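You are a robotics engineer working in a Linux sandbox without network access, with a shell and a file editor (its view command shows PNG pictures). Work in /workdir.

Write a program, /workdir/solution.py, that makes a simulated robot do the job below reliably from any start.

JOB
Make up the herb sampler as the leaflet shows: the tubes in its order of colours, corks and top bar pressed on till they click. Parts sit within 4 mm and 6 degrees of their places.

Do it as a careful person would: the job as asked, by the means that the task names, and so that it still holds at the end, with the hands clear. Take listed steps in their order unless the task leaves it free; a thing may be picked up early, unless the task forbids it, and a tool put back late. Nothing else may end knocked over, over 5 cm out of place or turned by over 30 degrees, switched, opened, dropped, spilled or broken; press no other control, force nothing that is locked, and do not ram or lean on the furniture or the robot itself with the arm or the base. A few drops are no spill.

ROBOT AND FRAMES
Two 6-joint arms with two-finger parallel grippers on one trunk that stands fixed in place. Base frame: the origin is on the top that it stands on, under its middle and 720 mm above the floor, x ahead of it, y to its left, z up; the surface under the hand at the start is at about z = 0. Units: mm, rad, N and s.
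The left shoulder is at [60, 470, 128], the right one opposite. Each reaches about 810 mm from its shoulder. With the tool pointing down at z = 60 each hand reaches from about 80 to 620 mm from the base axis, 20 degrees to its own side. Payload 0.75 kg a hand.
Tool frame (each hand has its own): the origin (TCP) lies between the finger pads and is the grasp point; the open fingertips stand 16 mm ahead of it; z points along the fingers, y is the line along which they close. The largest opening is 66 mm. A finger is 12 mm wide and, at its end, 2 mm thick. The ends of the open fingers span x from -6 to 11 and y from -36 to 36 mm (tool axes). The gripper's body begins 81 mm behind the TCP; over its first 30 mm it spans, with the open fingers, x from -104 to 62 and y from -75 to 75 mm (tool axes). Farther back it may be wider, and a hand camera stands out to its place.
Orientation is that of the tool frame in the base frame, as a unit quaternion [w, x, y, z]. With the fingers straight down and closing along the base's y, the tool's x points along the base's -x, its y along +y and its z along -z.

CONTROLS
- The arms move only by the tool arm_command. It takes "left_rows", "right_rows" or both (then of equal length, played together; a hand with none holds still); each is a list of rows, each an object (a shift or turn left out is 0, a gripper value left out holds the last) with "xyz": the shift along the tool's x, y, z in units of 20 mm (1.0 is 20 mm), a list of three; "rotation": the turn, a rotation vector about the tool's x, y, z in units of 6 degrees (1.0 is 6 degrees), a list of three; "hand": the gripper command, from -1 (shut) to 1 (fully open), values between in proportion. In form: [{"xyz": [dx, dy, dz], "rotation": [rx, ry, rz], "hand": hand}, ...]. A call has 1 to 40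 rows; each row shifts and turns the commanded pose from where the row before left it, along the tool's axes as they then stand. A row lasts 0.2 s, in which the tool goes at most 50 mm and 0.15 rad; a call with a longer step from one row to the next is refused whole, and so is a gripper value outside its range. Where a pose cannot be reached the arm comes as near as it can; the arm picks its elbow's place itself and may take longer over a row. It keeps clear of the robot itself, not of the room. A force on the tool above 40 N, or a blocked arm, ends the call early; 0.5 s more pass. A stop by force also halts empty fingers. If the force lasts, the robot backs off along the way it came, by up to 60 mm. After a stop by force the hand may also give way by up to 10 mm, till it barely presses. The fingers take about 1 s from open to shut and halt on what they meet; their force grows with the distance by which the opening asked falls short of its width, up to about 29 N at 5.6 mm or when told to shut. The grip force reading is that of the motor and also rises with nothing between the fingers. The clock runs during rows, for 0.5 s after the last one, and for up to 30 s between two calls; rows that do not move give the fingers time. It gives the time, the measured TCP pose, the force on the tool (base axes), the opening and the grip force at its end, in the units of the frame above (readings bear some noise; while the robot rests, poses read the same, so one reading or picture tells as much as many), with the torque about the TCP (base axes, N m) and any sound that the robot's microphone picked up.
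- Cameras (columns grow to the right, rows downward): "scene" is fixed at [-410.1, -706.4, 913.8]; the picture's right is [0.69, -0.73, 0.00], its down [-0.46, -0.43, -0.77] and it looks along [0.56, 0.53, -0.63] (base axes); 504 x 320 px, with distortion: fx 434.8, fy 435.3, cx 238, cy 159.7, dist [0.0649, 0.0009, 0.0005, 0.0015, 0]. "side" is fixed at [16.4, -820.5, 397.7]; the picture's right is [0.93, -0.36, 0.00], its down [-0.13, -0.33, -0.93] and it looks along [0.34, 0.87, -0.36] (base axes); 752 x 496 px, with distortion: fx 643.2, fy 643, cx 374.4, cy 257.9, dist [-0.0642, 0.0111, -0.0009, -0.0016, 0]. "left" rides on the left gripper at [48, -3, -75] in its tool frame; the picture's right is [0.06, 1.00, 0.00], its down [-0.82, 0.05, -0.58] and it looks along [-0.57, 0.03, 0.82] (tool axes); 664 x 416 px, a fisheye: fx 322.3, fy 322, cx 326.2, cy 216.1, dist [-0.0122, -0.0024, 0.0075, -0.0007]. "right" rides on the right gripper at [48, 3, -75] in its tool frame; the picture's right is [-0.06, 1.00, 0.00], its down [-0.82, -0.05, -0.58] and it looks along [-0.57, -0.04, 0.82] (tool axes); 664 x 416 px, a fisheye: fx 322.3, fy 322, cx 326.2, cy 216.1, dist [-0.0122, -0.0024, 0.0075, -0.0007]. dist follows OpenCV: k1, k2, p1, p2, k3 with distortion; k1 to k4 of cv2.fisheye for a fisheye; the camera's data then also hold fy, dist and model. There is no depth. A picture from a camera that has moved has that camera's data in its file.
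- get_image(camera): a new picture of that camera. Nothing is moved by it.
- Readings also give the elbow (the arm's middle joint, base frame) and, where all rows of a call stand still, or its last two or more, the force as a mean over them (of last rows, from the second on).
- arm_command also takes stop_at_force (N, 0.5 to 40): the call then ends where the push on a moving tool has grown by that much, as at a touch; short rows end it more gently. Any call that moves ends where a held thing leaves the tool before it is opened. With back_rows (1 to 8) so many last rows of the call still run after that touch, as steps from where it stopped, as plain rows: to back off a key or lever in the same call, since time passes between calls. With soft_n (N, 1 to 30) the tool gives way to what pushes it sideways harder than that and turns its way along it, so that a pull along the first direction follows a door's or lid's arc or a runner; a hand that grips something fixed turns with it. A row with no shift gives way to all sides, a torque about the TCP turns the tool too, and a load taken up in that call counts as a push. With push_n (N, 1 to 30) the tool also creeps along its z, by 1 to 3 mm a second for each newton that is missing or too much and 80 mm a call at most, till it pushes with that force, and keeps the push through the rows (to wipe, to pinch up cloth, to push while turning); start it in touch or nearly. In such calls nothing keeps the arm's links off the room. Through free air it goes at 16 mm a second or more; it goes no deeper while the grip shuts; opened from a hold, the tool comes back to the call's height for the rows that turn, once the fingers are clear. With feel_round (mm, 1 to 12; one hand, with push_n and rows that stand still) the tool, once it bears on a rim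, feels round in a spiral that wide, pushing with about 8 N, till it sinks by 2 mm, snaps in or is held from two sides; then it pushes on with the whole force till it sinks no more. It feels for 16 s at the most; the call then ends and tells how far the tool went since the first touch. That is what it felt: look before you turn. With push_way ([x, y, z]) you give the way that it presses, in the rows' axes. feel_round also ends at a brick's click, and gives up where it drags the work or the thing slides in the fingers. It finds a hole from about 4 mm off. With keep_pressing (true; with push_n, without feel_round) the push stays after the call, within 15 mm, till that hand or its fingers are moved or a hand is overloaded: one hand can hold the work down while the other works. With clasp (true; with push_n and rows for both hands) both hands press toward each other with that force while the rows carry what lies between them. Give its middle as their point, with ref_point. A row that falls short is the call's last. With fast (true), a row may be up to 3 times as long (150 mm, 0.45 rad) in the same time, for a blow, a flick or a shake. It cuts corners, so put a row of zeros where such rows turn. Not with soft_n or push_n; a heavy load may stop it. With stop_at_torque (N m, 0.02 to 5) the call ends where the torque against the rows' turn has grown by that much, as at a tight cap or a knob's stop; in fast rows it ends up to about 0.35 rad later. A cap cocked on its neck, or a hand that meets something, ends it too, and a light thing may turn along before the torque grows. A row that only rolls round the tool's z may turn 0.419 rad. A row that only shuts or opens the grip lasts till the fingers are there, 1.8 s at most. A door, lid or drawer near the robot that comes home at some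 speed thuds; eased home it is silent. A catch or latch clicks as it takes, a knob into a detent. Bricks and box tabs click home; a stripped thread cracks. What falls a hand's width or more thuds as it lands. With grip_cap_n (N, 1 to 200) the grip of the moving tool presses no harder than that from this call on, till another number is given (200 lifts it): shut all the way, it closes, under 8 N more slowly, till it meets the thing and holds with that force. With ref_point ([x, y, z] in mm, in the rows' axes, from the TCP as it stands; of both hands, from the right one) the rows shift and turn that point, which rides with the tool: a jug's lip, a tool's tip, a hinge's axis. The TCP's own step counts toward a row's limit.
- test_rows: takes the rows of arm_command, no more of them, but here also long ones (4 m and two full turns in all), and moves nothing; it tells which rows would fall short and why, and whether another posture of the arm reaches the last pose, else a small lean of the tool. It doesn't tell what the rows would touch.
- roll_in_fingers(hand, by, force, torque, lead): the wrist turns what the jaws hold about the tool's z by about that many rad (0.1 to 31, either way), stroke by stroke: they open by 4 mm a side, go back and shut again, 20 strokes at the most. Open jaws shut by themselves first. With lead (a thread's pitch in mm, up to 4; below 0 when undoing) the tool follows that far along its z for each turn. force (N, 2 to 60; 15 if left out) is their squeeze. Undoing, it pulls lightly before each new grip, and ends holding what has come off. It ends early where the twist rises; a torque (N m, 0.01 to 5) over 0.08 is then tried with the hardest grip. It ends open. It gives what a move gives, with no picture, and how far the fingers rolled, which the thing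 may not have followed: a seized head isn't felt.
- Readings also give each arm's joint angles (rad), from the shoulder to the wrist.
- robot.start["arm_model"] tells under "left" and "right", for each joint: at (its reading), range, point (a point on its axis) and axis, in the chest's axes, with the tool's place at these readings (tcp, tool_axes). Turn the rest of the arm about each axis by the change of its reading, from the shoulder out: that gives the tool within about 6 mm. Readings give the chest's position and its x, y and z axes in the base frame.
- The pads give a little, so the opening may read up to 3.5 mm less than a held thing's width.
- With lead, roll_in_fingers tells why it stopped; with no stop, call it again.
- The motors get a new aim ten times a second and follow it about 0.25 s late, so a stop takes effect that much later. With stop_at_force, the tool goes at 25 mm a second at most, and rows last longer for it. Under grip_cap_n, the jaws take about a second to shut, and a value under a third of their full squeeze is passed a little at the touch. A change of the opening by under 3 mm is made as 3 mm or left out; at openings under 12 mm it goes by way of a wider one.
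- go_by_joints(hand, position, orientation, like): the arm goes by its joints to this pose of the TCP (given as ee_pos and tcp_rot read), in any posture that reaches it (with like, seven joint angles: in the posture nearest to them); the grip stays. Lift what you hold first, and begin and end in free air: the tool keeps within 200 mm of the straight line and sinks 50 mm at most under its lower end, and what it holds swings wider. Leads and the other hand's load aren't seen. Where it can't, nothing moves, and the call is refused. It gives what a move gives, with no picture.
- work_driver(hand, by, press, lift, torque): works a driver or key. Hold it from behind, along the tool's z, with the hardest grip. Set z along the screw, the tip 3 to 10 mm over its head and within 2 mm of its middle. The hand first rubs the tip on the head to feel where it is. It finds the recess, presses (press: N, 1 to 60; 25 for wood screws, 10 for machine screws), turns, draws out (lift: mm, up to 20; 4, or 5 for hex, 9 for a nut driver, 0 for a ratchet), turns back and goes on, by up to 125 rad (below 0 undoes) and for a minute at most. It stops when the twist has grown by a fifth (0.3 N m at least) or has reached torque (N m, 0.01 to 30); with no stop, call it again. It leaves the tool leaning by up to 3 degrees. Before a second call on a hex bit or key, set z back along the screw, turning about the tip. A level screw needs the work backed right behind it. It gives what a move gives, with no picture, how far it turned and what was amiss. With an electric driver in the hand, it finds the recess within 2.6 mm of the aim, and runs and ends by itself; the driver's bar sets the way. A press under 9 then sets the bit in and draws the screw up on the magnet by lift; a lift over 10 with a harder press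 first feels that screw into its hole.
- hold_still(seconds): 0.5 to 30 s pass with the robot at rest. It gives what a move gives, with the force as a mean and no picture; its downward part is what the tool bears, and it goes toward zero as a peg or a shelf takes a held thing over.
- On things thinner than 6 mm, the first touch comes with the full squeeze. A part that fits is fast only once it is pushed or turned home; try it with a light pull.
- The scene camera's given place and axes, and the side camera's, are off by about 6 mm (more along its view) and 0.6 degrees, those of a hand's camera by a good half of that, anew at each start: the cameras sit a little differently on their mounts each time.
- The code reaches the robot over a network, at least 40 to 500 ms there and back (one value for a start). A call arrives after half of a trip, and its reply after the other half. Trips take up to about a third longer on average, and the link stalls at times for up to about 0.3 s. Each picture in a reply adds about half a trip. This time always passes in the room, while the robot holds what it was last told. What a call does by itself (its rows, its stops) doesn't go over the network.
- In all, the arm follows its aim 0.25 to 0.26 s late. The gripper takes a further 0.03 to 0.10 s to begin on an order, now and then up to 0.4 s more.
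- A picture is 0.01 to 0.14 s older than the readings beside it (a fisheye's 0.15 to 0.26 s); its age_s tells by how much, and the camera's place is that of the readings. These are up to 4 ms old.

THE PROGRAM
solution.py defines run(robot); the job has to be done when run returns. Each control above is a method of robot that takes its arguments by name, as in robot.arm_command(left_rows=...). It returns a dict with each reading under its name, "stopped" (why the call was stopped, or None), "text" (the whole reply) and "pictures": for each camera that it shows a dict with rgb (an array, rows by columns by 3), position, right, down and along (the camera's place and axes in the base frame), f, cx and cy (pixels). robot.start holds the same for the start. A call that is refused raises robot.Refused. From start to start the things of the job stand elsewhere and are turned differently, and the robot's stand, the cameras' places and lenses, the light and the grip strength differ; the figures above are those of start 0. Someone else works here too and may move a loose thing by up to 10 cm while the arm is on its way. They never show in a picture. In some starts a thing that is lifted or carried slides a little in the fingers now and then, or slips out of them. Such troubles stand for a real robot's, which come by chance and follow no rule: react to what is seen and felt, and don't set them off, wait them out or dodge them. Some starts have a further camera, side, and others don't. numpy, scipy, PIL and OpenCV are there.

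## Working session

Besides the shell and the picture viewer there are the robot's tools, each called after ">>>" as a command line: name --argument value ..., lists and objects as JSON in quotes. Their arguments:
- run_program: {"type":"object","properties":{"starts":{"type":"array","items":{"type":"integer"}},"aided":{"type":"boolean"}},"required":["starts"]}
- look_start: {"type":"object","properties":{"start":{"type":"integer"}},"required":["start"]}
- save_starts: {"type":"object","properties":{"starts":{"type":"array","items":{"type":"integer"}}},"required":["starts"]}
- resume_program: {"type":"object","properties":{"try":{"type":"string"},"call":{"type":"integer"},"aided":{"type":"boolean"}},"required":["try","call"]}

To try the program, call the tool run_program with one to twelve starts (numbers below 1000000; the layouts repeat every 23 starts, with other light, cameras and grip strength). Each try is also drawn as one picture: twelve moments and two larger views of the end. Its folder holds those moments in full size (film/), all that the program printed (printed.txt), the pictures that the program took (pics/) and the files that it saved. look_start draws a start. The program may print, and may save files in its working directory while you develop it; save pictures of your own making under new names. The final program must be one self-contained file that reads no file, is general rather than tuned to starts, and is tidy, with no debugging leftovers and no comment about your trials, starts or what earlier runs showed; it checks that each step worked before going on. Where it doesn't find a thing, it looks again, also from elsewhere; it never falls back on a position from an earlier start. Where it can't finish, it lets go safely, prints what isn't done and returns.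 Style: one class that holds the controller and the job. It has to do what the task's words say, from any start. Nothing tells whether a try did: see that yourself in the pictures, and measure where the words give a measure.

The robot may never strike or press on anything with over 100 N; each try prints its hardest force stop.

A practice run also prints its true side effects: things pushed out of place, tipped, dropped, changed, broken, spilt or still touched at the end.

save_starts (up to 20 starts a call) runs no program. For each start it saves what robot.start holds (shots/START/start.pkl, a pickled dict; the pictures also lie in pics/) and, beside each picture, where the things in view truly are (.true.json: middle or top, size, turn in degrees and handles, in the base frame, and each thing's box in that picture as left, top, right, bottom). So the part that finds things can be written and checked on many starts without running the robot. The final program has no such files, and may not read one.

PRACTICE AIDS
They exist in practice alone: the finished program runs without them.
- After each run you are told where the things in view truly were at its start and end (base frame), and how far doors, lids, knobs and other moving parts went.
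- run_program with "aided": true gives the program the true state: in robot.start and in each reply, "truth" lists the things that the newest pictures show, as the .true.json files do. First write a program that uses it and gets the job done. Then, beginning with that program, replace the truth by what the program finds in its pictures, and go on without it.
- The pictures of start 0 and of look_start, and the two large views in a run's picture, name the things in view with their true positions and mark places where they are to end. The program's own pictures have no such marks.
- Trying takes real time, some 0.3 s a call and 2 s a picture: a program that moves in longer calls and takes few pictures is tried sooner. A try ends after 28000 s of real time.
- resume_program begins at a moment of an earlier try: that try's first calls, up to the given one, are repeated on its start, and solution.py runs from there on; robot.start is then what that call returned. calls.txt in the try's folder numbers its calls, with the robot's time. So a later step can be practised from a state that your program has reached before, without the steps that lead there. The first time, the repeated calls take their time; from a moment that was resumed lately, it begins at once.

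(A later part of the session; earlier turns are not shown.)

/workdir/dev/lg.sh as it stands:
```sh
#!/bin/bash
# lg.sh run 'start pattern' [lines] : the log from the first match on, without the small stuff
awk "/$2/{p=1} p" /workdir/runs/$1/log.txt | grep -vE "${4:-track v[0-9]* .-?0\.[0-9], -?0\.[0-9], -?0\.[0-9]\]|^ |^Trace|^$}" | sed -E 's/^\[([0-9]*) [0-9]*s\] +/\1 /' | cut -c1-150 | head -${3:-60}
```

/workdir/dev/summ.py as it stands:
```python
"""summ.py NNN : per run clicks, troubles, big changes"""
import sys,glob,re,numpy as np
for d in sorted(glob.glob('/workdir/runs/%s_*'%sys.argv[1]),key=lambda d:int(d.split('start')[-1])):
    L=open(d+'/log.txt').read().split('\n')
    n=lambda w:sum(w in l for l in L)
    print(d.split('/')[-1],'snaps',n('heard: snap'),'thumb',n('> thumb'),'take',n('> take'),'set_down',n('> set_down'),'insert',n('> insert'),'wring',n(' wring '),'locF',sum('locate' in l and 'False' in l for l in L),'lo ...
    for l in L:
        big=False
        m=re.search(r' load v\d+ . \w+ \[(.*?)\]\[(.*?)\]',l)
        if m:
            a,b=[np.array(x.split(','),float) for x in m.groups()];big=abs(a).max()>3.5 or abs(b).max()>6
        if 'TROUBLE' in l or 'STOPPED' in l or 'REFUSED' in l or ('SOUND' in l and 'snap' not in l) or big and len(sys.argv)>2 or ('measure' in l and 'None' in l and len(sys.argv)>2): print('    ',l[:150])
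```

>>> run_program --starts '[42,43,44,45,46,47,48,49,50,51,52,55]'

```text
start 42: the program ran to its end; ended at 887 s after 520 calls; force stops 0; side effects: none; picture: runs/026_start42/film.png
truly, at the start (base frame, mm): teak tube stand middle [327.0, 44.0, 73.0], turned -94.0 degrees; moringa tube middle [368.0, 373.0, 61.0], turned -90.0 degrees; roselle tube middle [308.0, 373.0, 61.0], turned -90.0 degrees; lemongrass tube middle [368.0, 257.0, 61.0], turned -90.0 degrees; blue pea tube middle [308.0, 315.0, 61.0], turned -90.0 degrees; turmeric tube middle [308.0, 257.0, 61.0], turned -90.0 degrees; basil tube middle [368.0, 315.0, 61.0], turned -90.0 degrees; cork middle [287.0, -147.0, 12.0], turned 84.0 degrees; cork middle [303.0, -265.0, 18.0], turned 99.0 degrees; cork middle [269.0, -345.0, 13.0], turned -70.0 degrees; cork middle [366.0, -195.0, 18.0], turned -34.0 degrees; cork middle [362.0, -255.0, 18.0], turned 99.0 degrees; cork middle [424.0, -342.0, 13.0], turned 54.0 degrees; top bar middle [443.0, 130.0, 8.0], turned -87.0 degrees; small parts board middle [332.0, -260.0, 3.0], turned -81.0 degrees; filling block middle [338.0, 315.0, 13.0], turned -90.0 degrees
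truly, at the end (base frame, mm): teak tube stand middle [327.0, 44.0, 73.0], turned -94.0 degrees; moringa tube middle [335.0, 148.0, 65.0], turned -154.0 degrees; roselle tube middle [331.0, 107.0, 65.0], turned -133.0 degrees; lemongrass tube middle [328.0, 65.0, 65.0], turned -120.0 degrees; blue pea tube middle [326.0, 23.0, 65.0], turned -122.0 degrees; turmeric tube middle [322.0, -18.0, 65.0], turned -114.0 degrees; basil tube middle [320.0, -61.0, 65.0], turned -128.0 degrees; cork middle [326.0, 23.0, 121.0], turned 24.0 degrees; cork middle [328.0, 65.0, 121.0], turned 132.0 degrees; cork middle [335.0, 148.0, 121.0], turned 26.0 degrees; cork middle [322.0, -18.0, 121.0], turned -22.0 degrees; cork middle [320.0, -61.0, 121.0], turned 119.0 degrees; cork middle [331.0, 107.0, 121.0], turned 132.0 degrees; top bar middle [327.0, 44.0, 142.0], turned -94.0 degrees; filling block middle [338.0, 315.0, 13.0], turned -90.0 degrees; tea towel middle [347.0, -479.0, 15.0], its own corners [[223.0, -441.0, 1.0], [210.0, -563.0, 1.0], [485.0, -576.0, 1.0], [499.0, -434.0, 1.0]], 44% lying open

start 43: the program ran to its end; ended at 1107 s after 567 calls; force stops 0; side effects: none; picture: runs/026_start43/film.png
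truly, at the start (base frame, mm): teak tube stand middle [354.0, 17.0, 73.0], turned -92.0 degrees; moringa tube middle [379.0, 409.0, 61.0], turned -80.0 degrees; roselle tube middle [320.0, 399.0, 61.0], turned -80.0 degrees; lemongrass tube middle [399.0, 295.0, 61.0], turned -80.0 degrees; blue pea tube middle [330.0, 342.0, 61.0], turned -80.0 degrees; turmeric tube middle [340.0, 284.0, 61.0], turned -80.0 degrees; basil tube middle [389.0, 352.0, 61.0], turned -80.0 degrees; cork middle [287.0, -191.0, 18.0], turned 41.0 degrees; cork middle [404.0, -313.0, 12.0], turned 161.0 degrees; cork middle [301.0, -346.0, 13.0], turned -2.0 degrees; cork middle [337.0, -195.0, 18.0], turned -79.0 degrees; cork middle [420.0, -198.0, 13.0], turned 82.0 degrees; cork middle [353.0, -294.0, 18.0], turned 4.0 degrees; top bar middle [435.0, 29.0, 8.0], turned -89.0 degrees; filling block middle [360.0, 347.0, 13.0], turned -80.0 degrees; small parts board middle [338.0, -250.0, 3.0], turned -90.0 degrees
truly, at the end (base frame, mm): teak tube stand middle [354.0, 17.0, 73.0], turned -92.0 degrees; moringa tube middle [359.0, 122.0, 65.0], turned -147.0 degrees; roselle tube middle [357.0, 80.0, 65.0], turned -127.0 degrees; lemongrass tube middle [355.0, 37.0, 65.0], turned -100.0 degrees; blue pea tube middle [354.0, -5.0, 65.0], turned -131.0 degrees; turmeric tube middle [352.0, -46.0, 65.0], turned -94.0 degrees; basil tube middle [350.0, -88.0, 65.0], turned -122.0 degrees; cork middle [354.0, -5.0, 121.0], turned 78.0 degrees; cork middle [355.0, 37.0, 121.0], turned -166.0 degrees; cork middle [359.0, 122.0, 121.0], turned -10.0 degrees; cork middle [352.0, -46.0, 121.0], turned -90.0 degrees; cork middle [357.0, 80.0, 121.0], turned -102.0 degrees; cork middle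 [350.0, -88.0, 121.0], turned 31.0 degrees; top bar middle [354.0, 17.0, 142.0], turned -92.0 degrees; filling block middle [359.0, 347.0, 13.0], turned -80.0 degrees; tea towel middle [347.0, -479.0, 15.0], its own corners [[223.0, -441.0, 1.0], [210.0, -563.0, 1.0], [485.0, -576.0, 1.0], [499.0, -434.0, 1.0]], 44% lying open

start 44: the program ran to its end; ended at 785 s after 477 calls; force stops 0; side effects: none; picture: runs/026_start44/film.png
truly, at the start (base frame, mm): teak tube stand middle [334.0, 23.0, 73.0], turned -88.0 degrees; moringa tube middle [405.0, 388.0, 61.0], turned -101.0 degrees; roselle tube middle [346.0, 399.0, 61.0], turned -101.0 degrees; lemongrass tube middle [383.0, 274.0, 61.0], turned -101.0 degrees; blue pea tube middle [335.0, 342.0, 61.0], turned -101.0 degrees; turmeric tube middle [324.0, 285.0, 61.0], turned -101.0 degrees; basil tube middle [394.0, 331.0, 61.0], turned -101.0 degrees; cork middle [281.0, -201.0, 18.0], turned 46.0 degrees; cork middle [404.0, -254.0, 12.0], turned 11.0 degrees; cork middle [305.0, -322.0, 18.0], turned 97.0 degrees; cork middle [361.0, -206.0, 18.0], turned 97.0 degrees; cork middle [361.0, -299.0, 18.0], turned 31.0 degrees; cork middle [375.0, -355.0, 13.0], turned 29.0 degrees; top bar middle [438.0, 32.0, 8.0], turned -88.0 degrees; sampler leaflet middle [583.0, 83.0, 133.0], turned -92.0 degrees; small parts board middle [338.0, -265.0, 3.0], turned -83.0 degrees
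truly, at the end (base frame, mm): teak tube stand middle [334.0, 23.0, 73.0], turned -88.0 degrees; moringa tube middle [330.0, 128.0, 65.0], turned -160.0 degrees; roselle tube middle [332.0, 86.0, 65.0], turned -144.0 degrees; lemongrass tube middle [333.0, 44.0, 65.0], turned -142.0 degrees; blue pea tube middle [336.0, 2.0, 65.0], turned -148.0 degrees; turmeric tube middle [337.0, -41.0, 65.0], turned -138.0 degrees; basil tube middle [339.0, -82.0, 65.0], turned -135.0 degrees; cork middle [336.0, 2.0, 121.0], turned 57.0 degrees; cork middle [339.0, -82.0, 121.0], turned 41.0 degrees; cork middle [332.0, 86.0, 121.0], turned 112.0 degrees; cork middle [337.0, -41.0, 121.0], turned 118.0 degrees; cork middle [333.0, 44.0, 121.0], turned 78.0 degrees; cork middle [330.0, 128.0, 121.0], turned -118.0 degrees; top bar middle [334.0, 23.0, 142.0], turned -88.0 degrees; filling block middle [364.0, 337.0, 13.0], turned -101.0 degrees; tea towel middle [347.0, -479.0, 15.0], its own corners [[223.0, -441.0, 1.0], [210.0, -563.0, 1.0], [485.0, -576.0, 1.0], [500.0, -434.0, 1.0]], 44% lying open

start 45: the program ran to its end; ended at 670 s after 402 calls; force stops 0; side effects: none; picture: runs/026_start45/film.png
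truly, at the start (base frame, mm): teak tube stand middle [335.0, -33.0, 73.0], turned -93.0 degrees; moringa tube middle [386.0, 327.0, 61.0], turned -105.0 degrees; roselle tube middle [328.0, 343.0, 61.0], turned -105.0 degrees; lemongrass tube middle [357.0, 215.0, 61.0], turned -105.0 degrees; blue pea tube middle [314.0, 287.0, 61.0], turned -105.0 degrees; turmeric tube middle [299.0, 231.0, 61.0], turned -105.0 degrees; basil tube middle [371.0, 271.0, 61.0], turned -105.0 degrees; cork middle [264.0, -238.0, 13.0], turned 90.0 degrees; cork middle [308.0, -300.0, 18.0], turned 90.0 degrees; cork middle [308.0, -356.0, 18.0], turned 90.0 degrees; cork middle [410.0, -219.0, 13.0], turned -63.0 degrees; cork middle [368.0, -300.0, 18.0], turned 90.0 degrees; cork middle [403.0, -385.0, 12.0], turned -89.0 degrees; top bar middle [422.0, -6.0, 8.0], turned -88.0 degrees; filling block middle [342.0, 279.0, 13.0], turned -105.0 degrees; small parts board middle [338.0, -300.0, 3.0], turned -90.0 degrees
truly, at the end (base frame, mm): teak tube stand middle [335.0, -33.0, 73.0], turned -93.0 degrees; moringa tube middle [341.0, 72.0, 65.0], turned -159.0 degrees; roselle tube middle [338.0, 30.0, 65.0], turned -143.0 degrees; lemongrass tube middle [336.0, -11.0, 65.0], turned -157.0 degrees; blue pea tube middle [334.0, -54.0, 65.0], turned -148.0 degrees; turmeric tube middle [331.0, -95.0, 65.0], turned -153.0 degrees; basil tube middle [328.0, -138.0, 65.0], turned -150.0 degrees; cork middle [264.0, -238.0, 13.0], turned 90.0 degrees; cork middle [334.0, -54.0, 121.0], turned 111.0 degrees; cork middle [328.0, -138.0, 121.0], turned 122.0 degrees; cork middle [216.0, 149.0, 12.0], turned -47.0 degrees; cork middle [331.0, -95.0, 121.0], turned 118.0 degrees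; cork middle [336.0, -11.0, 121.0], turned -106.0 degrees; top bar middle [422.0, -6.0, 8.0], turned -88.0 degrees; filling block middle [341.0, 279.0, 13.0], turned -105.0 degrees; sampler leaflet middle [595.0, 17.0, 133.0], turned -83.0 degrees
Stopped, because the robot refuses: it found no way there; nothing moved. Not done: cork 2, cork 1, top bar.
The hands are not clear, because the robot refuses: it found no way there; nothing moved.

start 46: the program ran to its end; ended at 820 s after 510 calls; force stops 0; side effects: none; picture: runs/026_start46/film.png
truly, at the start (base frame, mm): teak tube stand middle [313.0, -10.0, 73.0], turned 88.0 degrees; moringa tube middle [370.0, 336.0, 61.0], turned -84.0 degrees; roselle tube middle [310.0, 330.0, 61.0], turned -84.0 degrees; lemongrass tube middle [381.0, 220.0, 61.0], turned -84.0 degrees; blue pea tube middle [316.0, 272.0, 61.0], turned -84.0 degrees; turmeric tube middle [322.0, 214.0, 61.0], turned -84.0 degrees; basil tube middle [376.0, 278.0, 61.0], turned -84.0 degrees; cork middle [290.0, -252.0, 18.0], turned 151.0 degrees; cork middle [286.0, -308.0, 18.0], turned -117.0 degrees; cork middle [337.0, -383.0, 18.0], turned 120.0 degrees; cork middle [413.0, -268.0, 13.0], turned -95.0 degrees; cork middle [367.0, -323.0, 18.0], turned 90.0 degrees; cork middle [388.0, -386.0, 18.0], turned -179.0 degrees; top bar middle [446.0, -20.0, 8.0], turned 96.0 degrees; small parts board middle [337.0, -323.0, 3.0], turned -90.0 degrees; filling block middle [346.0, 275.0, 13.0], turned -84.0 degrees
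truly, at the end (base frame, mm): teak tube stand middle [313.0, -10.0, 73.0], turned 88.0 degrees; moringa tube middle [310.0, -115.0, 65.0], turned -139.0 degrees; roselle tube middle [311.0, -74.0, 65.0], turned -117.0 degrees; lemongrass tube middle [312.0, -31.0, 65.0], turned -93.0 degrees; blue pea tube middle [314.0, 11.0, 65.0], turned -107.0 degrees; turmeric tube middle [316.0, 53.0, 65.0], turned -102.0 degrees; basil tube middle [317.0, 95.0, 65.0], turned -129.0 degrees; cork middle [312.0, -31.0, 121.0], turned 165.0 degrees; cork middle [311.0, -74.0, 121.0], turned -95.0 degrees; cork middle [314.0, 11.0, 121.0], turned 116.0 degrees; cork middle [317.0, 95.0, 121.0], turned -17.0 degrees; cork middle [310.0, -115.0, 121.0], turned 122.0 degrees; cork middle [316.0, 53.0, 121.0], turned -76.0 degrees; top bar middle [313.0, -10.0, 142.0], turned 88.0 degrees; small parts board middle [337.0, -323.0, 3.0], turned -90.0 degrees; filling block middle [345.0, 275.0, 13.0], turned -84.0 degrees

start 47: the program ran to its end; ended at 950 s after 529 calls; force stops 0; side effects: none; picture: runs/026_start47/film.png
truly, at the start (base frame, mm): teak tube stand middle [326.0, 93.0, 73.0], turned -90.0 degrees; moringa tube middle [399.0, 431.0, 61.0], turned -86.0 degrees; roselle tube middle [339.0, 427.0, 61.0], turned -86.0 degrees; lemongrass tube middle [407.0, 315.0, 61.0], turned -86.0 degrees; blue pea tube middle [343.0, 369.0, 61.0], turned -86.0 degrees; turmeric tube middle [347.0, 311.0, 61.0], turned -86.0 degrees; basil tube middle [403.0, 373.0, 61.0], turned -86.0 degrees; cork middle [326.0, -107.0, 13.0], turned 147.0 degrees; cork middle [308.0, -200.0, 18.0], turned 90.0 degrees; cork middle [317.0, -273.0, 18.0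], turned -172.0 degrees; cork middle [360.0, -145.0, 18.0], turned 16.0 degrees; cork middle [368.0, -200.0, 18.0], turned 90.0 degrees; cork middle [368.0, -256.0, 18.0], turned 90.0 degrees; top bar middle [416.0, -37.0, 8.0], turned 92.0 degrees; small parts board middle [338.0, -200.0, 3.0], turned -90.0 degrees; sampler leaflet middle [586.0, -9.0, 133.0], turned -79.0 degrees
truly, at the end (base frame, mm): teak tube stand middle [326.0, 93.0, 73.0], turned -90.0 degrees; moringa tube middle [325.0, 198.0, 65.0], turned -154.0 degrees; roselle tube middle [326.0, 156.0, 65.0], turned -137.0 degrees; lemongrass tube middle [326.0, 115.0, 65.0], turned -123.0 degrees; blue pea tube middle [326.0, 72.0, 65.0], turned -143.0 degrees; turmeric tube middle [327.0, 30.0, 65.0], turned -115.0 degrees; basil tube middle [327.0, -12.0, 65.0], turned -130.0 degrees; cork middle [325.0, 198.0, 121.0], turned 152.0 degrees; cork middle [327.0, -12.0, 121.0], turned 119.0 degrees; cork middle [326.0, 156.0, 121.0], turned 82.0 degrees; cork middle [326.0, 72.0, 121.0], turned -18.0 degrees; cork middle [327.0, 30.0, 121.0], turned 109.0 degrees; cork middle [326.0, 115.0, 121.0], turned 142.0 degrees; top bar middle [326.0, 93.0, 142.0], turned 90.0 degrees; tea towel middle [347.0, -429.0, 15.0], its own corners [[223.0, -391.0, 1.0], [210.0, -513.0, 1.0], [485.0, -526.0, 1.0], [500.0, -384.0, 1.0]], 44% lying open; filling block middle [372.0, 371.0, 13.0], turned -86.0 degrees

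start 48: the program ran to its end; ended at 1122 s after 520 calls; force stops 0; side effects: none; picture: runs/026_start48/film.png
truly, at the start (base frame, mm): teak tube stand middle [345.0, 75.0, 73.0], turned -94.0 degrees; moringa tube middle [403.0, 427.0, 61.0], turned -107.0 degrees; roselle tube middle [346.0, 445.0, 61.0], turned -107.0 degrees; lemongrass tube middle [368.0, 316.0, 61.0], turned -107.0 degrees; blue pea tube middle [329.0, 389.0, 61.0], turned -107.0 degrees; turmeric tube middle [311.0, 334.0, 61.0], turned -107.0 degrees; basil tube middle [386.0, 371.0, 61.0], turned -107.0 degrees; cork middle [300.0, -150.0, 18.0], turned -147.0 degrees; cork middle [380.0, -259.0, 18.0], turned -51.0 degrees; cork middle [277.0, -280.0, 12.0], turned -164.0 degrees; cork middle [375.0, -144.0, 18.0], turned 90.0 degrees; cork middle [375.0, -200.0, 18.0], turned 90.0 degrees; cork middle [330.0, -308.0, 13.0], turned 6.0 degrees; top bar middle [447.0, 64.0, 8.0], turned -86.0 degrees; small parts board middle [345.0, -200.0, 3.0], turned -90.0 degrees; sampler leaflet middle [605.0, 144.0, 133.0], turned -95.0 degrees
truly, at the end (base frame, mm): teak tube stand middle [345.0, 75.0, 73.0], turned -94.0 degrees; moringa tube middle [352.0, 180.0, 65.0], turned -180.0 degrees; roselle tube middle [350.0, 138.0, 65.0], turned -152.0 degrees; lemongrass tube middle [346.0, 97.0, 65.0], turned -147.0 degrees; blue pea tube middle [344.0, 55.0, 65.0], turned -155.0 degrees; turmeric tube middle [340.0, 12.0, 65.0], turned -129.0 degrees; basil tube middle [337.0, -29.0, 65.0], turned -155.0 degrees; cork middle [340.0, 12.0, 121.0], turned -145.0 degrees; cork middle [346.0, 97.0, 121.0], turned 12.0 degrees; cork middle [350.0, 138.0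, 121.0], turned -110.0 degrees; cork middle [344.0, 55.0, 121.0], turned 99.0 degrees; cork middle [337.0, -29.0, 121.0], turned 115.0 degrees; cork middle [352.0, 180.0, 121.0], turned -129.0 degrees; top bar middle [345.0, 75.0, 142.0], turned -94.0 degrees; filling block middle [356.0, 381.0, 13.0], turned -107.0 degrees; tea towel middle [347.0, -429.0, 15.0], its own corners [[223.0, -391.0, 1.0], [210.0, -513.0, 1.0], [485.0, -526.0, 1.0], [499.0, -384.0, 1.0]], 44% lying open

start 49: the program ran to its end; ended at 929 s after 468 calls; force stops 0; side effects: none; picture: runs/026_start49/film.png
truly, at the start (base frame, mm): teak tube stand middle [334.0, 14.0, 73.0], turned -87.0 degrees; moringa tube middle [350.0, 377.0, 61.0], turned -90.0 degrees; roselle tube middle [290.0, 377.0, 61.0], turned -90.0 degrees; lemongrass tube middle [350.0, 261.0, 61.0], turned -90.0 degrees; blue pea tube middle [290.0, 319.0, 61.0], turned -90.0 degrees; turmeric tube middle [290.0, 261.0, 61.0], turned -90.0 degrees; basil tube middle [350.0, 319.0, 61.0], turned -90.0 degrees; cork middle [294.0, -189.0, 18.0], turned 22.0 degrees; cork middle [340.0, -263.0, 18.0], turned -68.0 degrees; cork middle [313.0, -329.0, 18.0], turned -135.0 degrees; cork middle [365.0, -197.0, 18.0], turned 89.0 degrees; cork middle [408.0, -281.0, 12.0], turned 60.0 degrees; cork middle [378.0, -354.0, 13.0], turned -22.0 degrees; top bar middle [441.0, 43.0, 8.0], turned -89.0 degrees; filling block middle [320.0, 319.0, 13.0], turned -90.0 degrees; small parts board middle [333.0, -252.0, 3.0], turned -91.0 degrees
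truly, at the end (base frame, mm): teak tube stand middle [334.0, 14.0, 73.0], turned -87.0 degrees; moringa tube middle [328.0, 119.0, 65.0], turned -144.0 degrees; roselle tube middle [330.0, 77.0, 65.0], turned -125.0 degrees; lemongrass tube middle [333.0, 35.0, 65.0], turned -111.0 degrees; blue pea tube middle [335.0, -7.0, 65.0], turned -125.0 degrees; turmeric tube middle [337.0, -49.0, 65.0], turned -89.0 degrees; basil tube middle [339.0, -91.0, 65.0], turned -119.0 degrees; cork middle [335.0, -7.0, 121.0], turned -9.0 degrees; cork middle [339.0, -91.0, 121.0], turned -41.0 degrees; cork middle [330.0, 77.0, 121.0], turned -130.0 degrees; cork middle [337.0, -49.0, 121.0], turned 95.0 degrees; cork middle [333.0, 35.0, 121.0], turned 95.0 degrees; cork middle [328.0, 119.0, 121.0], turned 153.0 degrees; top bar middle [334.0, 14.0, 142.0], turned -87.0 degrees; filling block middle [320.0, 320.0, 13.0], turned -90.0 degrees; tea towel middle [347.0, -479.0, 15.0], its own corners [[223.0, -441.0, 1.0], [210.0, -563.0, 1.0], [485.0, -576.0, 1.0], [499.0, -434.0, 1.0]], 44% lying open

start 50: the program ran to its end; ended at 1046 s after 506 calls; force stops 0; side effects: none; picture: runs/026_start50/film.png
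truly, at the start (base frame, mm): teak tube stand middle [273.0, 48.0, 73.0], turned 57.0 degrees; moringa tube middle [405.0, 373.0, 61.0], turned -110.0 degrees; roselle tube middle [348.0, 394.0, 61.0], turned -110.0 degrees; lemongrass tube middle [365.0, 264.0, 61.0], turned -110.0 degrees; blue pea tube middle [328.0, 340.0, 61.0], turned -110.0 degrees; turmeric tube middle [309.0, 285.0, 61.0], turned -110.0 degrees; basil tube middle [385.0, 319.0, 61.0], turned -110.0 degrees; cork middle [335.0, -158.0, 18.0], turned 69.0 degrees; cork middle [320.0, -227.0, 18.0], turned 173.0 degrees; cork middle [291.0, -264.0, 18.0], turned 76.0 degrees; cork middle [387.0, -157.0, 18.0], turned 65.0 degrees; cork middle [417.0, -214.0, 13.0], turned 75.0 degrees; cork middle [349.0, -279.0, 18.0], turned 76.0 degrees; top bar middle [472.0, -7.0, 8.0], turned -90.0 degrees; small parts board middle [334.0, -217.0, 3.0], turned -104.0 degrees; filling block middle [357.0, 329.0, 13.0], turned -110.0 degrees
truly, at the end (base frame, mm): teak tube stand middle [273.0, 47.0, 73.0], turned 57.0 degrees; moringa tube middle [216.0, -41.0, 65.0], turned 174.0 degrees; roselle tube middle [239.0, -6.0, 65.0], turned 172.0 degrees; lemongrass tube middle [262.0, 30.0, 65.0], turned 176.0 degrees; blue pea tube middle [284.0, 65.0, 65.0], turned -177.0 degrees; turmeric tube middle [308.0, 100.0, 65.0], turned -166.0 degrees; basil tube middle [330.0, 135.0, 65.0], turned 168.0 degrees; cork middle [239.0, -6.0, 121.0], turned 91.0 degrees; cork middle [216.0, -41.0, 121.0], turned -158.0 degrees; cork middle [284.0, 65.0, 121.0], turned 103.0 degrees; cork middle [262.0, 30.0, 121.0], turned 93.0 degrees; cork middle [330.0, 135.0, 121.0], turned 46.0 degrees; cork middle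 [308.0, 100.0, 121.0], turned -172.0 degrees; top bar middle [273.0, 47.0, 142.0], turned -123.0 degrees; filling block middle [355.0, 330.0, 13.0], turned -110.0 degrees; tea towel middle [347.0, -479.0, 15.0], its own corners [[223.0, -441.0, 1.0], [210.0, -563.0, 1.0], [485.0, -576.0, 1.0], [500.0, -434.0, 1.0]], 44% lying open

start 51: the program ran to its end; ended at 1448 s after 640 calls; force stops 0; side effects: none; picture: runs/026_start51/film.png
truly, at the start (base frame, mm): teak tube stand middle [329.0, 44.0, 73.0], turned -102.0 degrees; moringa tube middle [365.0, 409.0, 61.0], turned -71.0 degrees; roselle tube middle [309.0, 390.0, 61.0], turned -71.0 degrees; lemongrass tube middle [402.0, 299.0, 61.0], turned -71.0 degrees; blue pea tube middle [327.0, 335.0, 61.0], turned -71.0 degrees; turmeric tube middle [345.0, 280.0, 61.0], turned -71.0 degrees; basil tube middle [384.0, 354.0, 61.0], turned -71.0 degrees; cork middle [326.0, -238.0, 18.0], turned -174.0 degrees; cork middle [426.0, -195.0, 14.0], turned 94.0 degrees; cork middle [372.0, -259.0, 18.0], turned 165.0 degrees; cork middle [367.0, -145.0, 13.0], turned 175.0 degrees; cork middle [293.0, -142.0, 13.0], turned 5.0 degrees; cork middle [379.0, -349.0, 13.0], turned -6.0 degrees; top bar middle [447.0, 20.0, 8.0], turned -86.0 degrees; small parts board middle [347.0, -248.0, 3.0], turned -93.0 degrees; sampler leaflet middle [622.0, -59.0, 133.0], turned -91.0 degrees
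truly, at the end (base frame, mm): teak tube stand middle [329.0, 44.0, 73.0], turned -102.0 degrees; moringa tube middle [350.0, 147.0, 65.0], turned -144.0 degrees; roselle tube middle [342.0, 106.0, 65.0], turned -126.0 degrees; lemongrass tube middle [333.0, 65.0, 65.0], turned -103.0 degrees; blue pea tube middle [325.0, 23.0, 65.0], turned -131.0 degrees; turmeric tube middle [315.0, -17.0, 65.0], turned -110.0 degrees; basil tube middle [306.0, -58.0, 65.0], turned -124.0 degrees; cork middle [315.0, -17.0, 121.0], turned -139.0 degrees; cork middle [342.0, 106.0, 121.0], turned 163.0 degrees; cork middle [325.0, 23.0, 121.0], turned -151.0 degrees; cork middle [333.0, 65.0, 121.0], turned -48.0 degrees; cork middle [306.0, -58.0, 121.0], turned -90.0 degrees; cork middle [350.0, 147.0, 121.0], turned 40.0 degrees; top bar middle [329.0, 44.0, 142.0], turned -102.0 degrees; filling block middle [355.0, 344.0, 13.0], turned -71.0 degrees; tea towel middle [347.0, -479.0, 15.0], its own corners [[223.0, -441.0, 1.0], [210.0, -563.0, 1.0], [485.0, -576.0, 1.0], [499.0, -434.0, 1.0]], 44% lying open

start 52: the program ran to its end; ended at 924 s after 527 calls; force stops 0; side effects: none; picture: runs/026_start52/film.png
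truly, at the start (base frame, mm): teak tube stand middle [296.0, 50.0, 73.0], turned -121.0 degrees; moringa tube middle [360.0, 378.0, 61.0], turned -76.0 degrees; roselle tube middle [302.0, 364.0, 61.0], turned -76.0 degrees; lemongrass tube middle [388.0, 266.0, 61.0], turned -76.0 degrees; blue pea tube middle [316.0, 308.0, 61.0], turned -76.0 degrees; turmeric tube middle [330.0, 251.0, 61.0], turned -76.0 degrees; basil tube middle [374.0, 322.0, 61.0], turned -76.0 degrees; cork middle [313.0, -151.0, 13.0], turned -126.0 degrees; cork middle [311.0, -252.0, 18.0], turned 74.0 degrees; cork middle [386.0, -336.0, 12.0], turned 39.0 degrees; cork middle [404.0, -170.0, 12.0], turned 163.0 degrees; cork middle [421.0, -264.0, 13.0], turned -172.0 degrees; cork middle [341.0, -357.0, 13.0], turned 133.0 degrees; top bar middle [456.0, 30.0, 8.0], turned -90.0 degrees; small parts board middle [340.0, -261.0, 3.0], turned -106.0 degrees; filling block middle [345.0, 315.0, 13.0], turned -76.0 degrees
truly, at the end (base frame, mm): teak tube stand middle [296.0, 50.0, 73.0], turned -121.0 degrees; moringa tube middle [350.0, 141.0, 65.0], turned -165.0 degrees; roselle tube middle [328.0, 104.0, 65.0], turned -143.0 degrees; lemongrass tube middle [307.0, 68.0, 65.0], turned -105.0 degrees; blue pea tube middle [285.0, 32.0, 65.0], turned -149.0 degrees; turmeric tube middle [264.0, -4.0, 65.0], turned -128.0 degrees; basil tube middle [242.0, -40.0, 65.0], turned -142.0 degrees; cork middle [307.0, 68.0, 121.0], turned -144.0 degrees; cork middle [264.0, -4.0, 121.0], turned 75.0 degrees; cork middle [242.0, -40.0, 121.0], turned 92.0 degrees; cork middle [285.0, 32.0, 121.0], turned -179.0 degrees; cork middle [328.0, 104.0, 121.0], turned -118.0 degrees;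 cork middle [350.0, 141.0, 121.0], turned -113.0 degrees; top bar middle [296.0, 50.0, 142.0], turned -121.0 degrees; filling block middle [345.0, 315.0, 13.0], turned -76.0 degrees; tea towel middle [347.0, -479.0, 15.0], its own corners [[223.0, -441.0, 1.0], [210.0, -563.0, 1.0], [485.0, -576.0, 1.0], [500.0, -434.0, 1.0]], 44% lying open

start 55: the program ran to its end; ended at 792 s after 494 calls; force stops 0; side effects: none; picture: runs/026_start55/film.png
truly, at the start (base frame, mm): teak tube stand middle [330.0, 68.0, 73.0], turned -81.0 degrees; moringa tube middle [338.0, 438.0, 61.0], turned -54.0 degrees; roselle tube middle [289.0, 403.0, 61.0], turned -54.0 degrees; lemongrass tube middle [405.0, 344.0, 61.0], turned -54.0 degrees; blue pea tube middle [323.0, 356.0, 61.0], turned -54.0 degrees; turmeric tube middle [356.0, 309.0, 61.0], turned -54.0 degrees; basil tube middle [371.0, 391.0, 61.0], turned -54.0 degrees; cork middle [285.0, -154.0, 18.0], turned 99.0 degrees; cork middle [322.0, -206.0, 18.0], turned 17.0 degrees; cork middle [323.0, -266.0, 18.0], turned 36.0 degrees; cork middle [344.0, -145.0, 18.0], turned 99.0 degrees; cork middle [372.0, -185.0, 18.0], turned 177.0 degrees; cork middle [374.0, -253.0, 18.0], turned 31.0 degrees; top bar middle [446.0, 51.0, 8.0], turned -90.0 degrees; filling block middle [347.0, 374.0, 13.0], turned -54.0 degrees; small parts board middle [323.0, -205.0, 3.0], turned -81.0 degrees
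truly, at the end (base frame, mm): teak tube stand middle [330.0, 68.0, 73.0], turned -81.0 degrees; moringa tube middle [314.0, 171.0, 65.0], turned -113.0 degrees; roselle tube middle [320.0, 130.0, 65.0], turned -89.0 degrees; lemongrass tube middle [327.0, 88.0, 65.0], turned -85.0 degrees; blue pea tube middle [334.0, 47.0, 65.0], turned -98.0 degrees; turmeric tube middle [340.0, 6.0, 65.0], turned -90.0 degrees; basil tube middle [346.0, -35.0, 65.0], turned -121.0 degrees; cork middle [340.0, 6.0, 121.0], turned 98.0 degrees; cork middle [327.0, 88.0, 121.0], turned 26.0 degrees; cork middle [314.0, 171.0, 121.0], turned 64.0 degrees; cork middle [334.0, 47.0, 121.0], turned 74.0 degrees; cork middle [346.0, -35.0, 121.0], turned -156.0 degrees; cork middle [320.0, 130.0, 121.0], turned 91.0 degrees; top bar middle [330.0, 68.0, 142.0], turned -81.0 degrees; filling block middle [346.0, 374.0, 13.0], turned -54.0 degrees; tea towel middle [347.0, -429.0, 15.0], its own corners [[223.0, -391.0, 1.0], [210.0, -513.0, 1.0], [485.0, -526.0, 1.0], [499.0, -384.0, 1.0]], 44% lying open
```

```bash
cd /workdir/dev; cp -r src src_026; python3 summ.py 026 1 | cut -c1-150 | awk '{k=$0; sub(/^ *\[[0-9]+ [0-9]+s\] /,"",k); if(k==p){c++}else{if(c)print "      (x" c+1 ")"; c=0; print} p=k}' | grep -v "measure v" | head -70; ./lg.sh 026_start45 'put cork 2' 30
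```

```text
026_start42 snaps 7 thumb 7 take 16 set_down 3 insert 13 wring 11 locF 0 loadF 0 trackNone 0 [520 887s] CHE
026_start43 snaps 7 thumb 7 take 19 set_down 6 insert 13 wring 8 locF 1 loadF 0 trackNone 0 [567 1107s] CH
     [250 454s] TROUBLE in take cork([338.2, -194.3, 15.3] t0) plan(R [30, 10, 0] c5) : the cork is not where it was
     [451 892s] TROUBLE in carry R [24] 36.00 0.95 : the cork cannot be brought to its place
     [453 894s] TROUBLE in carry R [24] 30 0.48 : the cork cannot be brought to its place
026_start44 snaps 7 thumb 7 take 14 set_down 1 insert 13 wring 6 locF 0 loadF 0 trackNone 0 [477 785s] CHE
026_start45 snaps 4 thumb 4 take 12 set_down 1 insert 10 wring 6 locF 0 loadF 0 trackNone 0 [402 670s] CHE
     [358 627s] TROUBLE in take cork([215.0, 150.0, 11.4] t0) plan(L [-64, 10, 0] c5) : the right arm finds no free way to [ 290. -370.  240.]
     [360 638s] REFUSED go_by_joints it found no way there; nothing moved
     [360 638s] TROUBLE in recover  : the robot refuses: it found no way there; nothing moved
     [362 639s] REFUSED go_by_joints it found no way there; nothing moved
     [362 639s] TROUBLE in recover  : the robot refuses: it found no way there; nothing moved
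     [364 640s] REFUSED go_by_joints it found no way there; nothing moved
     [364 640s] TROUBLE in recover  : the robot refuses: it found no way there; nothing moved
     [366 641s] REFUSED go_by_joints it found no way there; nothing moved
     [366 641s] TROUBLE in recover  : the robot refuses: it found no way there; nothing moved
     [368 642s] REFUSED go_by_joints it found no way there; nothing moved
     [368 642s] TROUBLE in recover  : the robot refuses: it found no way there; nothing moved
     [370 643s] REFUSED go_by_joints it found no way there; nothing moved
     [370 643s] TROUBLE in recover  : the robot refuses: it found no way there; nothing moved
     [372 644s] REFUSED go_by_joints it found no way there; nothing moved
     [372 644s] TROUBLE in recover  : the robot refuses: it found no way there; nothing moved
     [374 645s] REFUSED go_by_joints it found no way there; nothing moved
     [374 645s] TROUBLE in recover  : the robot refuses: it found no way there; nothing moved
     [376 646s] REFUSED go_by_joints it found no way there; nothing moved
     [376 646s] TROUBLE in recover  : the robot refuses: it found no way there; nothing moved
     [378 647s] REFUSED go_by_joints it found no way there; nothing moved
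     [378 647s] TROUBLE in recover  : the robot refuses: it found no way there; nothing moved
     [380 648s] REFUSED go_by_joints it found no way there; nothing moved
     [380 648s] TROUBLE in recover  : the robot refuses: it found no way there; nothing moved
     [382 660s] REFUSED go_by_joints it found no way there; nothing moved
     [382 660s] TROUBLE in recover  : the robot refuses: it found no way there; nothing moved
     [384 661s] REFUSED go_by_joints it found no way there; nothing moved
     [384 661s] TROUBLE in recover  : the robot refuses: it found no way there; nothing moved
     [386 662s] REFUSED go_by_joints it found no way there; nothing moved
     [386 662s] TROUBLE in recover  : the robot refuses: it found no way there; nothing moved
     [388 663s] REFUSED go_by_joints it found no way there; nothing moved
     [388 663s] TROUBLE in recover  : the robot refuses: it found no way there; nothing moved
     [390 664s] REFUSED go_by_joints it found no way there; nothing moved
     [390 664s] TROUBLE in recover  : the robot refuses: it found no way there; nothing moved
     [392 665s] REFUSED go_by_joints it found no way there; nothing moved
     [392 665s] TROUBLE in recover  : the robot refuses: it found no way there; nothing moved
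     [394 666s] REFUSED go_by_joints it found no way there; nothing moved
     [394 666s] TROUBLE in recover  : the robot refuses: it found no way there; nothing moved
     [396 667s] REFUSED go_by_joints it found no way there; nothing moved
     [396 667s] TROUBLE in recover  : the robot refuses: it found no way there; nothing moved
     [398 668s] REFUSED go_by_joints it found no way there; nothing moved
     [398 668s] TROUBLE in recover  : the robot refuses: it found no way there; nothing moved
     [400 669s] REFUSED go_by_joints it found no way there; nothing moved
     [400 669s] TROUBLE in recover  : the robot refuses: it found no way there; nothing moved
     [402 670s] REFUSED go_by_joints it found no way there; nothing moved
     [402 670s] TROUBLE in recover  : the robot refuses: it found no way there; nothing moved
026_start46 snaps 7 thumb 7 take 14 set_down 1 insert 13 wring 3 locF 0 loadF 0 trackNone 0 [510 820s] CHE
026_start47 snaps 7 thumb 7 take 19 set_down 4 insert 13 wring 7 locF 1 loadF 1 trackNone 0 [529 950s] CHE
     [125 220s]     load v125 L True [2.1, -1.0, -3.7][0.6, 1.3, -0.2]
     [368 637s] TROUBLE in take cork([215.0, 30.0, 11.4] t0) plan(L [-71, 10, 0] c5) : the fingers missed the cork
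     [373 642s] TROUBLE in take cork([215.7, 28.3, 11.1] t0) plan(L [-101, 10, 0] c6) : the cork is not where it was
026_start48 snaps 7 thumb 7 take 18 set_down 4 insert 13 wring 6 locF 1 loadF 0 trackNone 0 [520 1122s] CH
     [268 546s] TROUBLE in take cork([374.7, -199.0, 13.2] t0) plan(R [41, 10, 0] c5) : the cork is not where it was
026_start49 snaps 7 thumb 7 take 14 set_down 1 insert 13 wring 5 locF 0 loadF 0 trackNone 0 [468 929s] CHE
026_start50 snaps 7 thumb 7 take 15 set_down 2 insert 13 wring 4 locF 0 loadF 0 trackNone 0 [506 1046s] CH
026_start51 snaps 7 thumb 7 take 23 set_down 11 insert 13 wring 9 locF 1 loadF 0 trackNone 0 [640 1448s] CH
     [208 412s] TROUBLE in take cork([327.7, -235.8, 16.2] t1) plan(R [26, 18, 0] c7) : the cork is not where it was
     [375 827s] TROUBLE in carry R [24] 36.00 0.95 : the cork cannot be brought to its place
     [377 829s] TROUBLE in carry R [24] 30 0.48 : the cork cannot be brought to its place
     [540 1219s] TROUBLE in carry R [24] 36.00 0.95 : the cork cannot be brought to its place
     [542 1221s] TROUBLE in carry R [24] 30 0.48 : the cork cannot be brought to its place
026_start52 snaps 7 thumb 7 take 18 set_down 5 insert 13 wring 6 locF 1 loadF 0 trackNone 0 [527 924s] CHE
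     [245 392s] TROUBLE in take cork([314.7, -245.7, 12.1] t0) plan(R [41, 10, 0] c5) : the cork is not where it was
     [378 624s] TROUBLE in carry R [24] 36.00 0.95 : the cork cannot be brought to its place
343 > put cork 2
343 > take cork([402.6, -224.3, 18.2] t67) plan(R [12, -22, 0] c11)
346 locate v346 cork([404.5, -219.9, 12.6] t71) -> True
348 opening 0 25.4 32.5
349 > set_down R [24]
350 carry R [24] 36.00 0.95 -> 1
352 load v352 R True [-1.6, -0.2, 1.2][0.4, -0.9, -0.5]
357 opening 38.40 38.3 0.1
358 > take cork([215.0, 150.0, 11.4] t0) plan(L [-64, 10, 0] c5)
358 TROUBLE in take cork([215.0, 150.0, 11.4] t0) plan(L [-64, 10, 0] c5) : the right arm finds no free way to [ 290. -370.  240.]
358 > recover 
360 REFUSED go_by_joints it found no way there; nothing moved
360 TROUBLE in recover  : the robot refuses: it found no way there; nothing moved
360 > recover 
362 REFUSED go_by_joints it found no way there; nothing moved
362 TROUBLE in recover  : the robot refuses: it found no way there; nothing moved
362 > recover 
364 REFUSED go_by_joints it found no way there; nothing moved
364 TROUBLE in recover  : the robot refuses: it found no way there; nothing moved
364 > recover 
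366 REFUSED go_by_joints it found no way there; nothing moved
366 TROUBLE in recover  : the robot refuses: it found no way there; nothing moved
366 > recover 
368 REFUSED go_by_joints it found no way there; nothing moved
368 TROUBLE in recover  : the robot refuses: it found no way there; nothing moved
368 > recover 
370 REFUSED go_by_joints it found no way there; nothing moved
370 TROUBLE in recover  : the robot refuses: it found no way there; nothing moved
370 > recover 
372 REFUSED go_by_joints it found no way there; nothing moved
```

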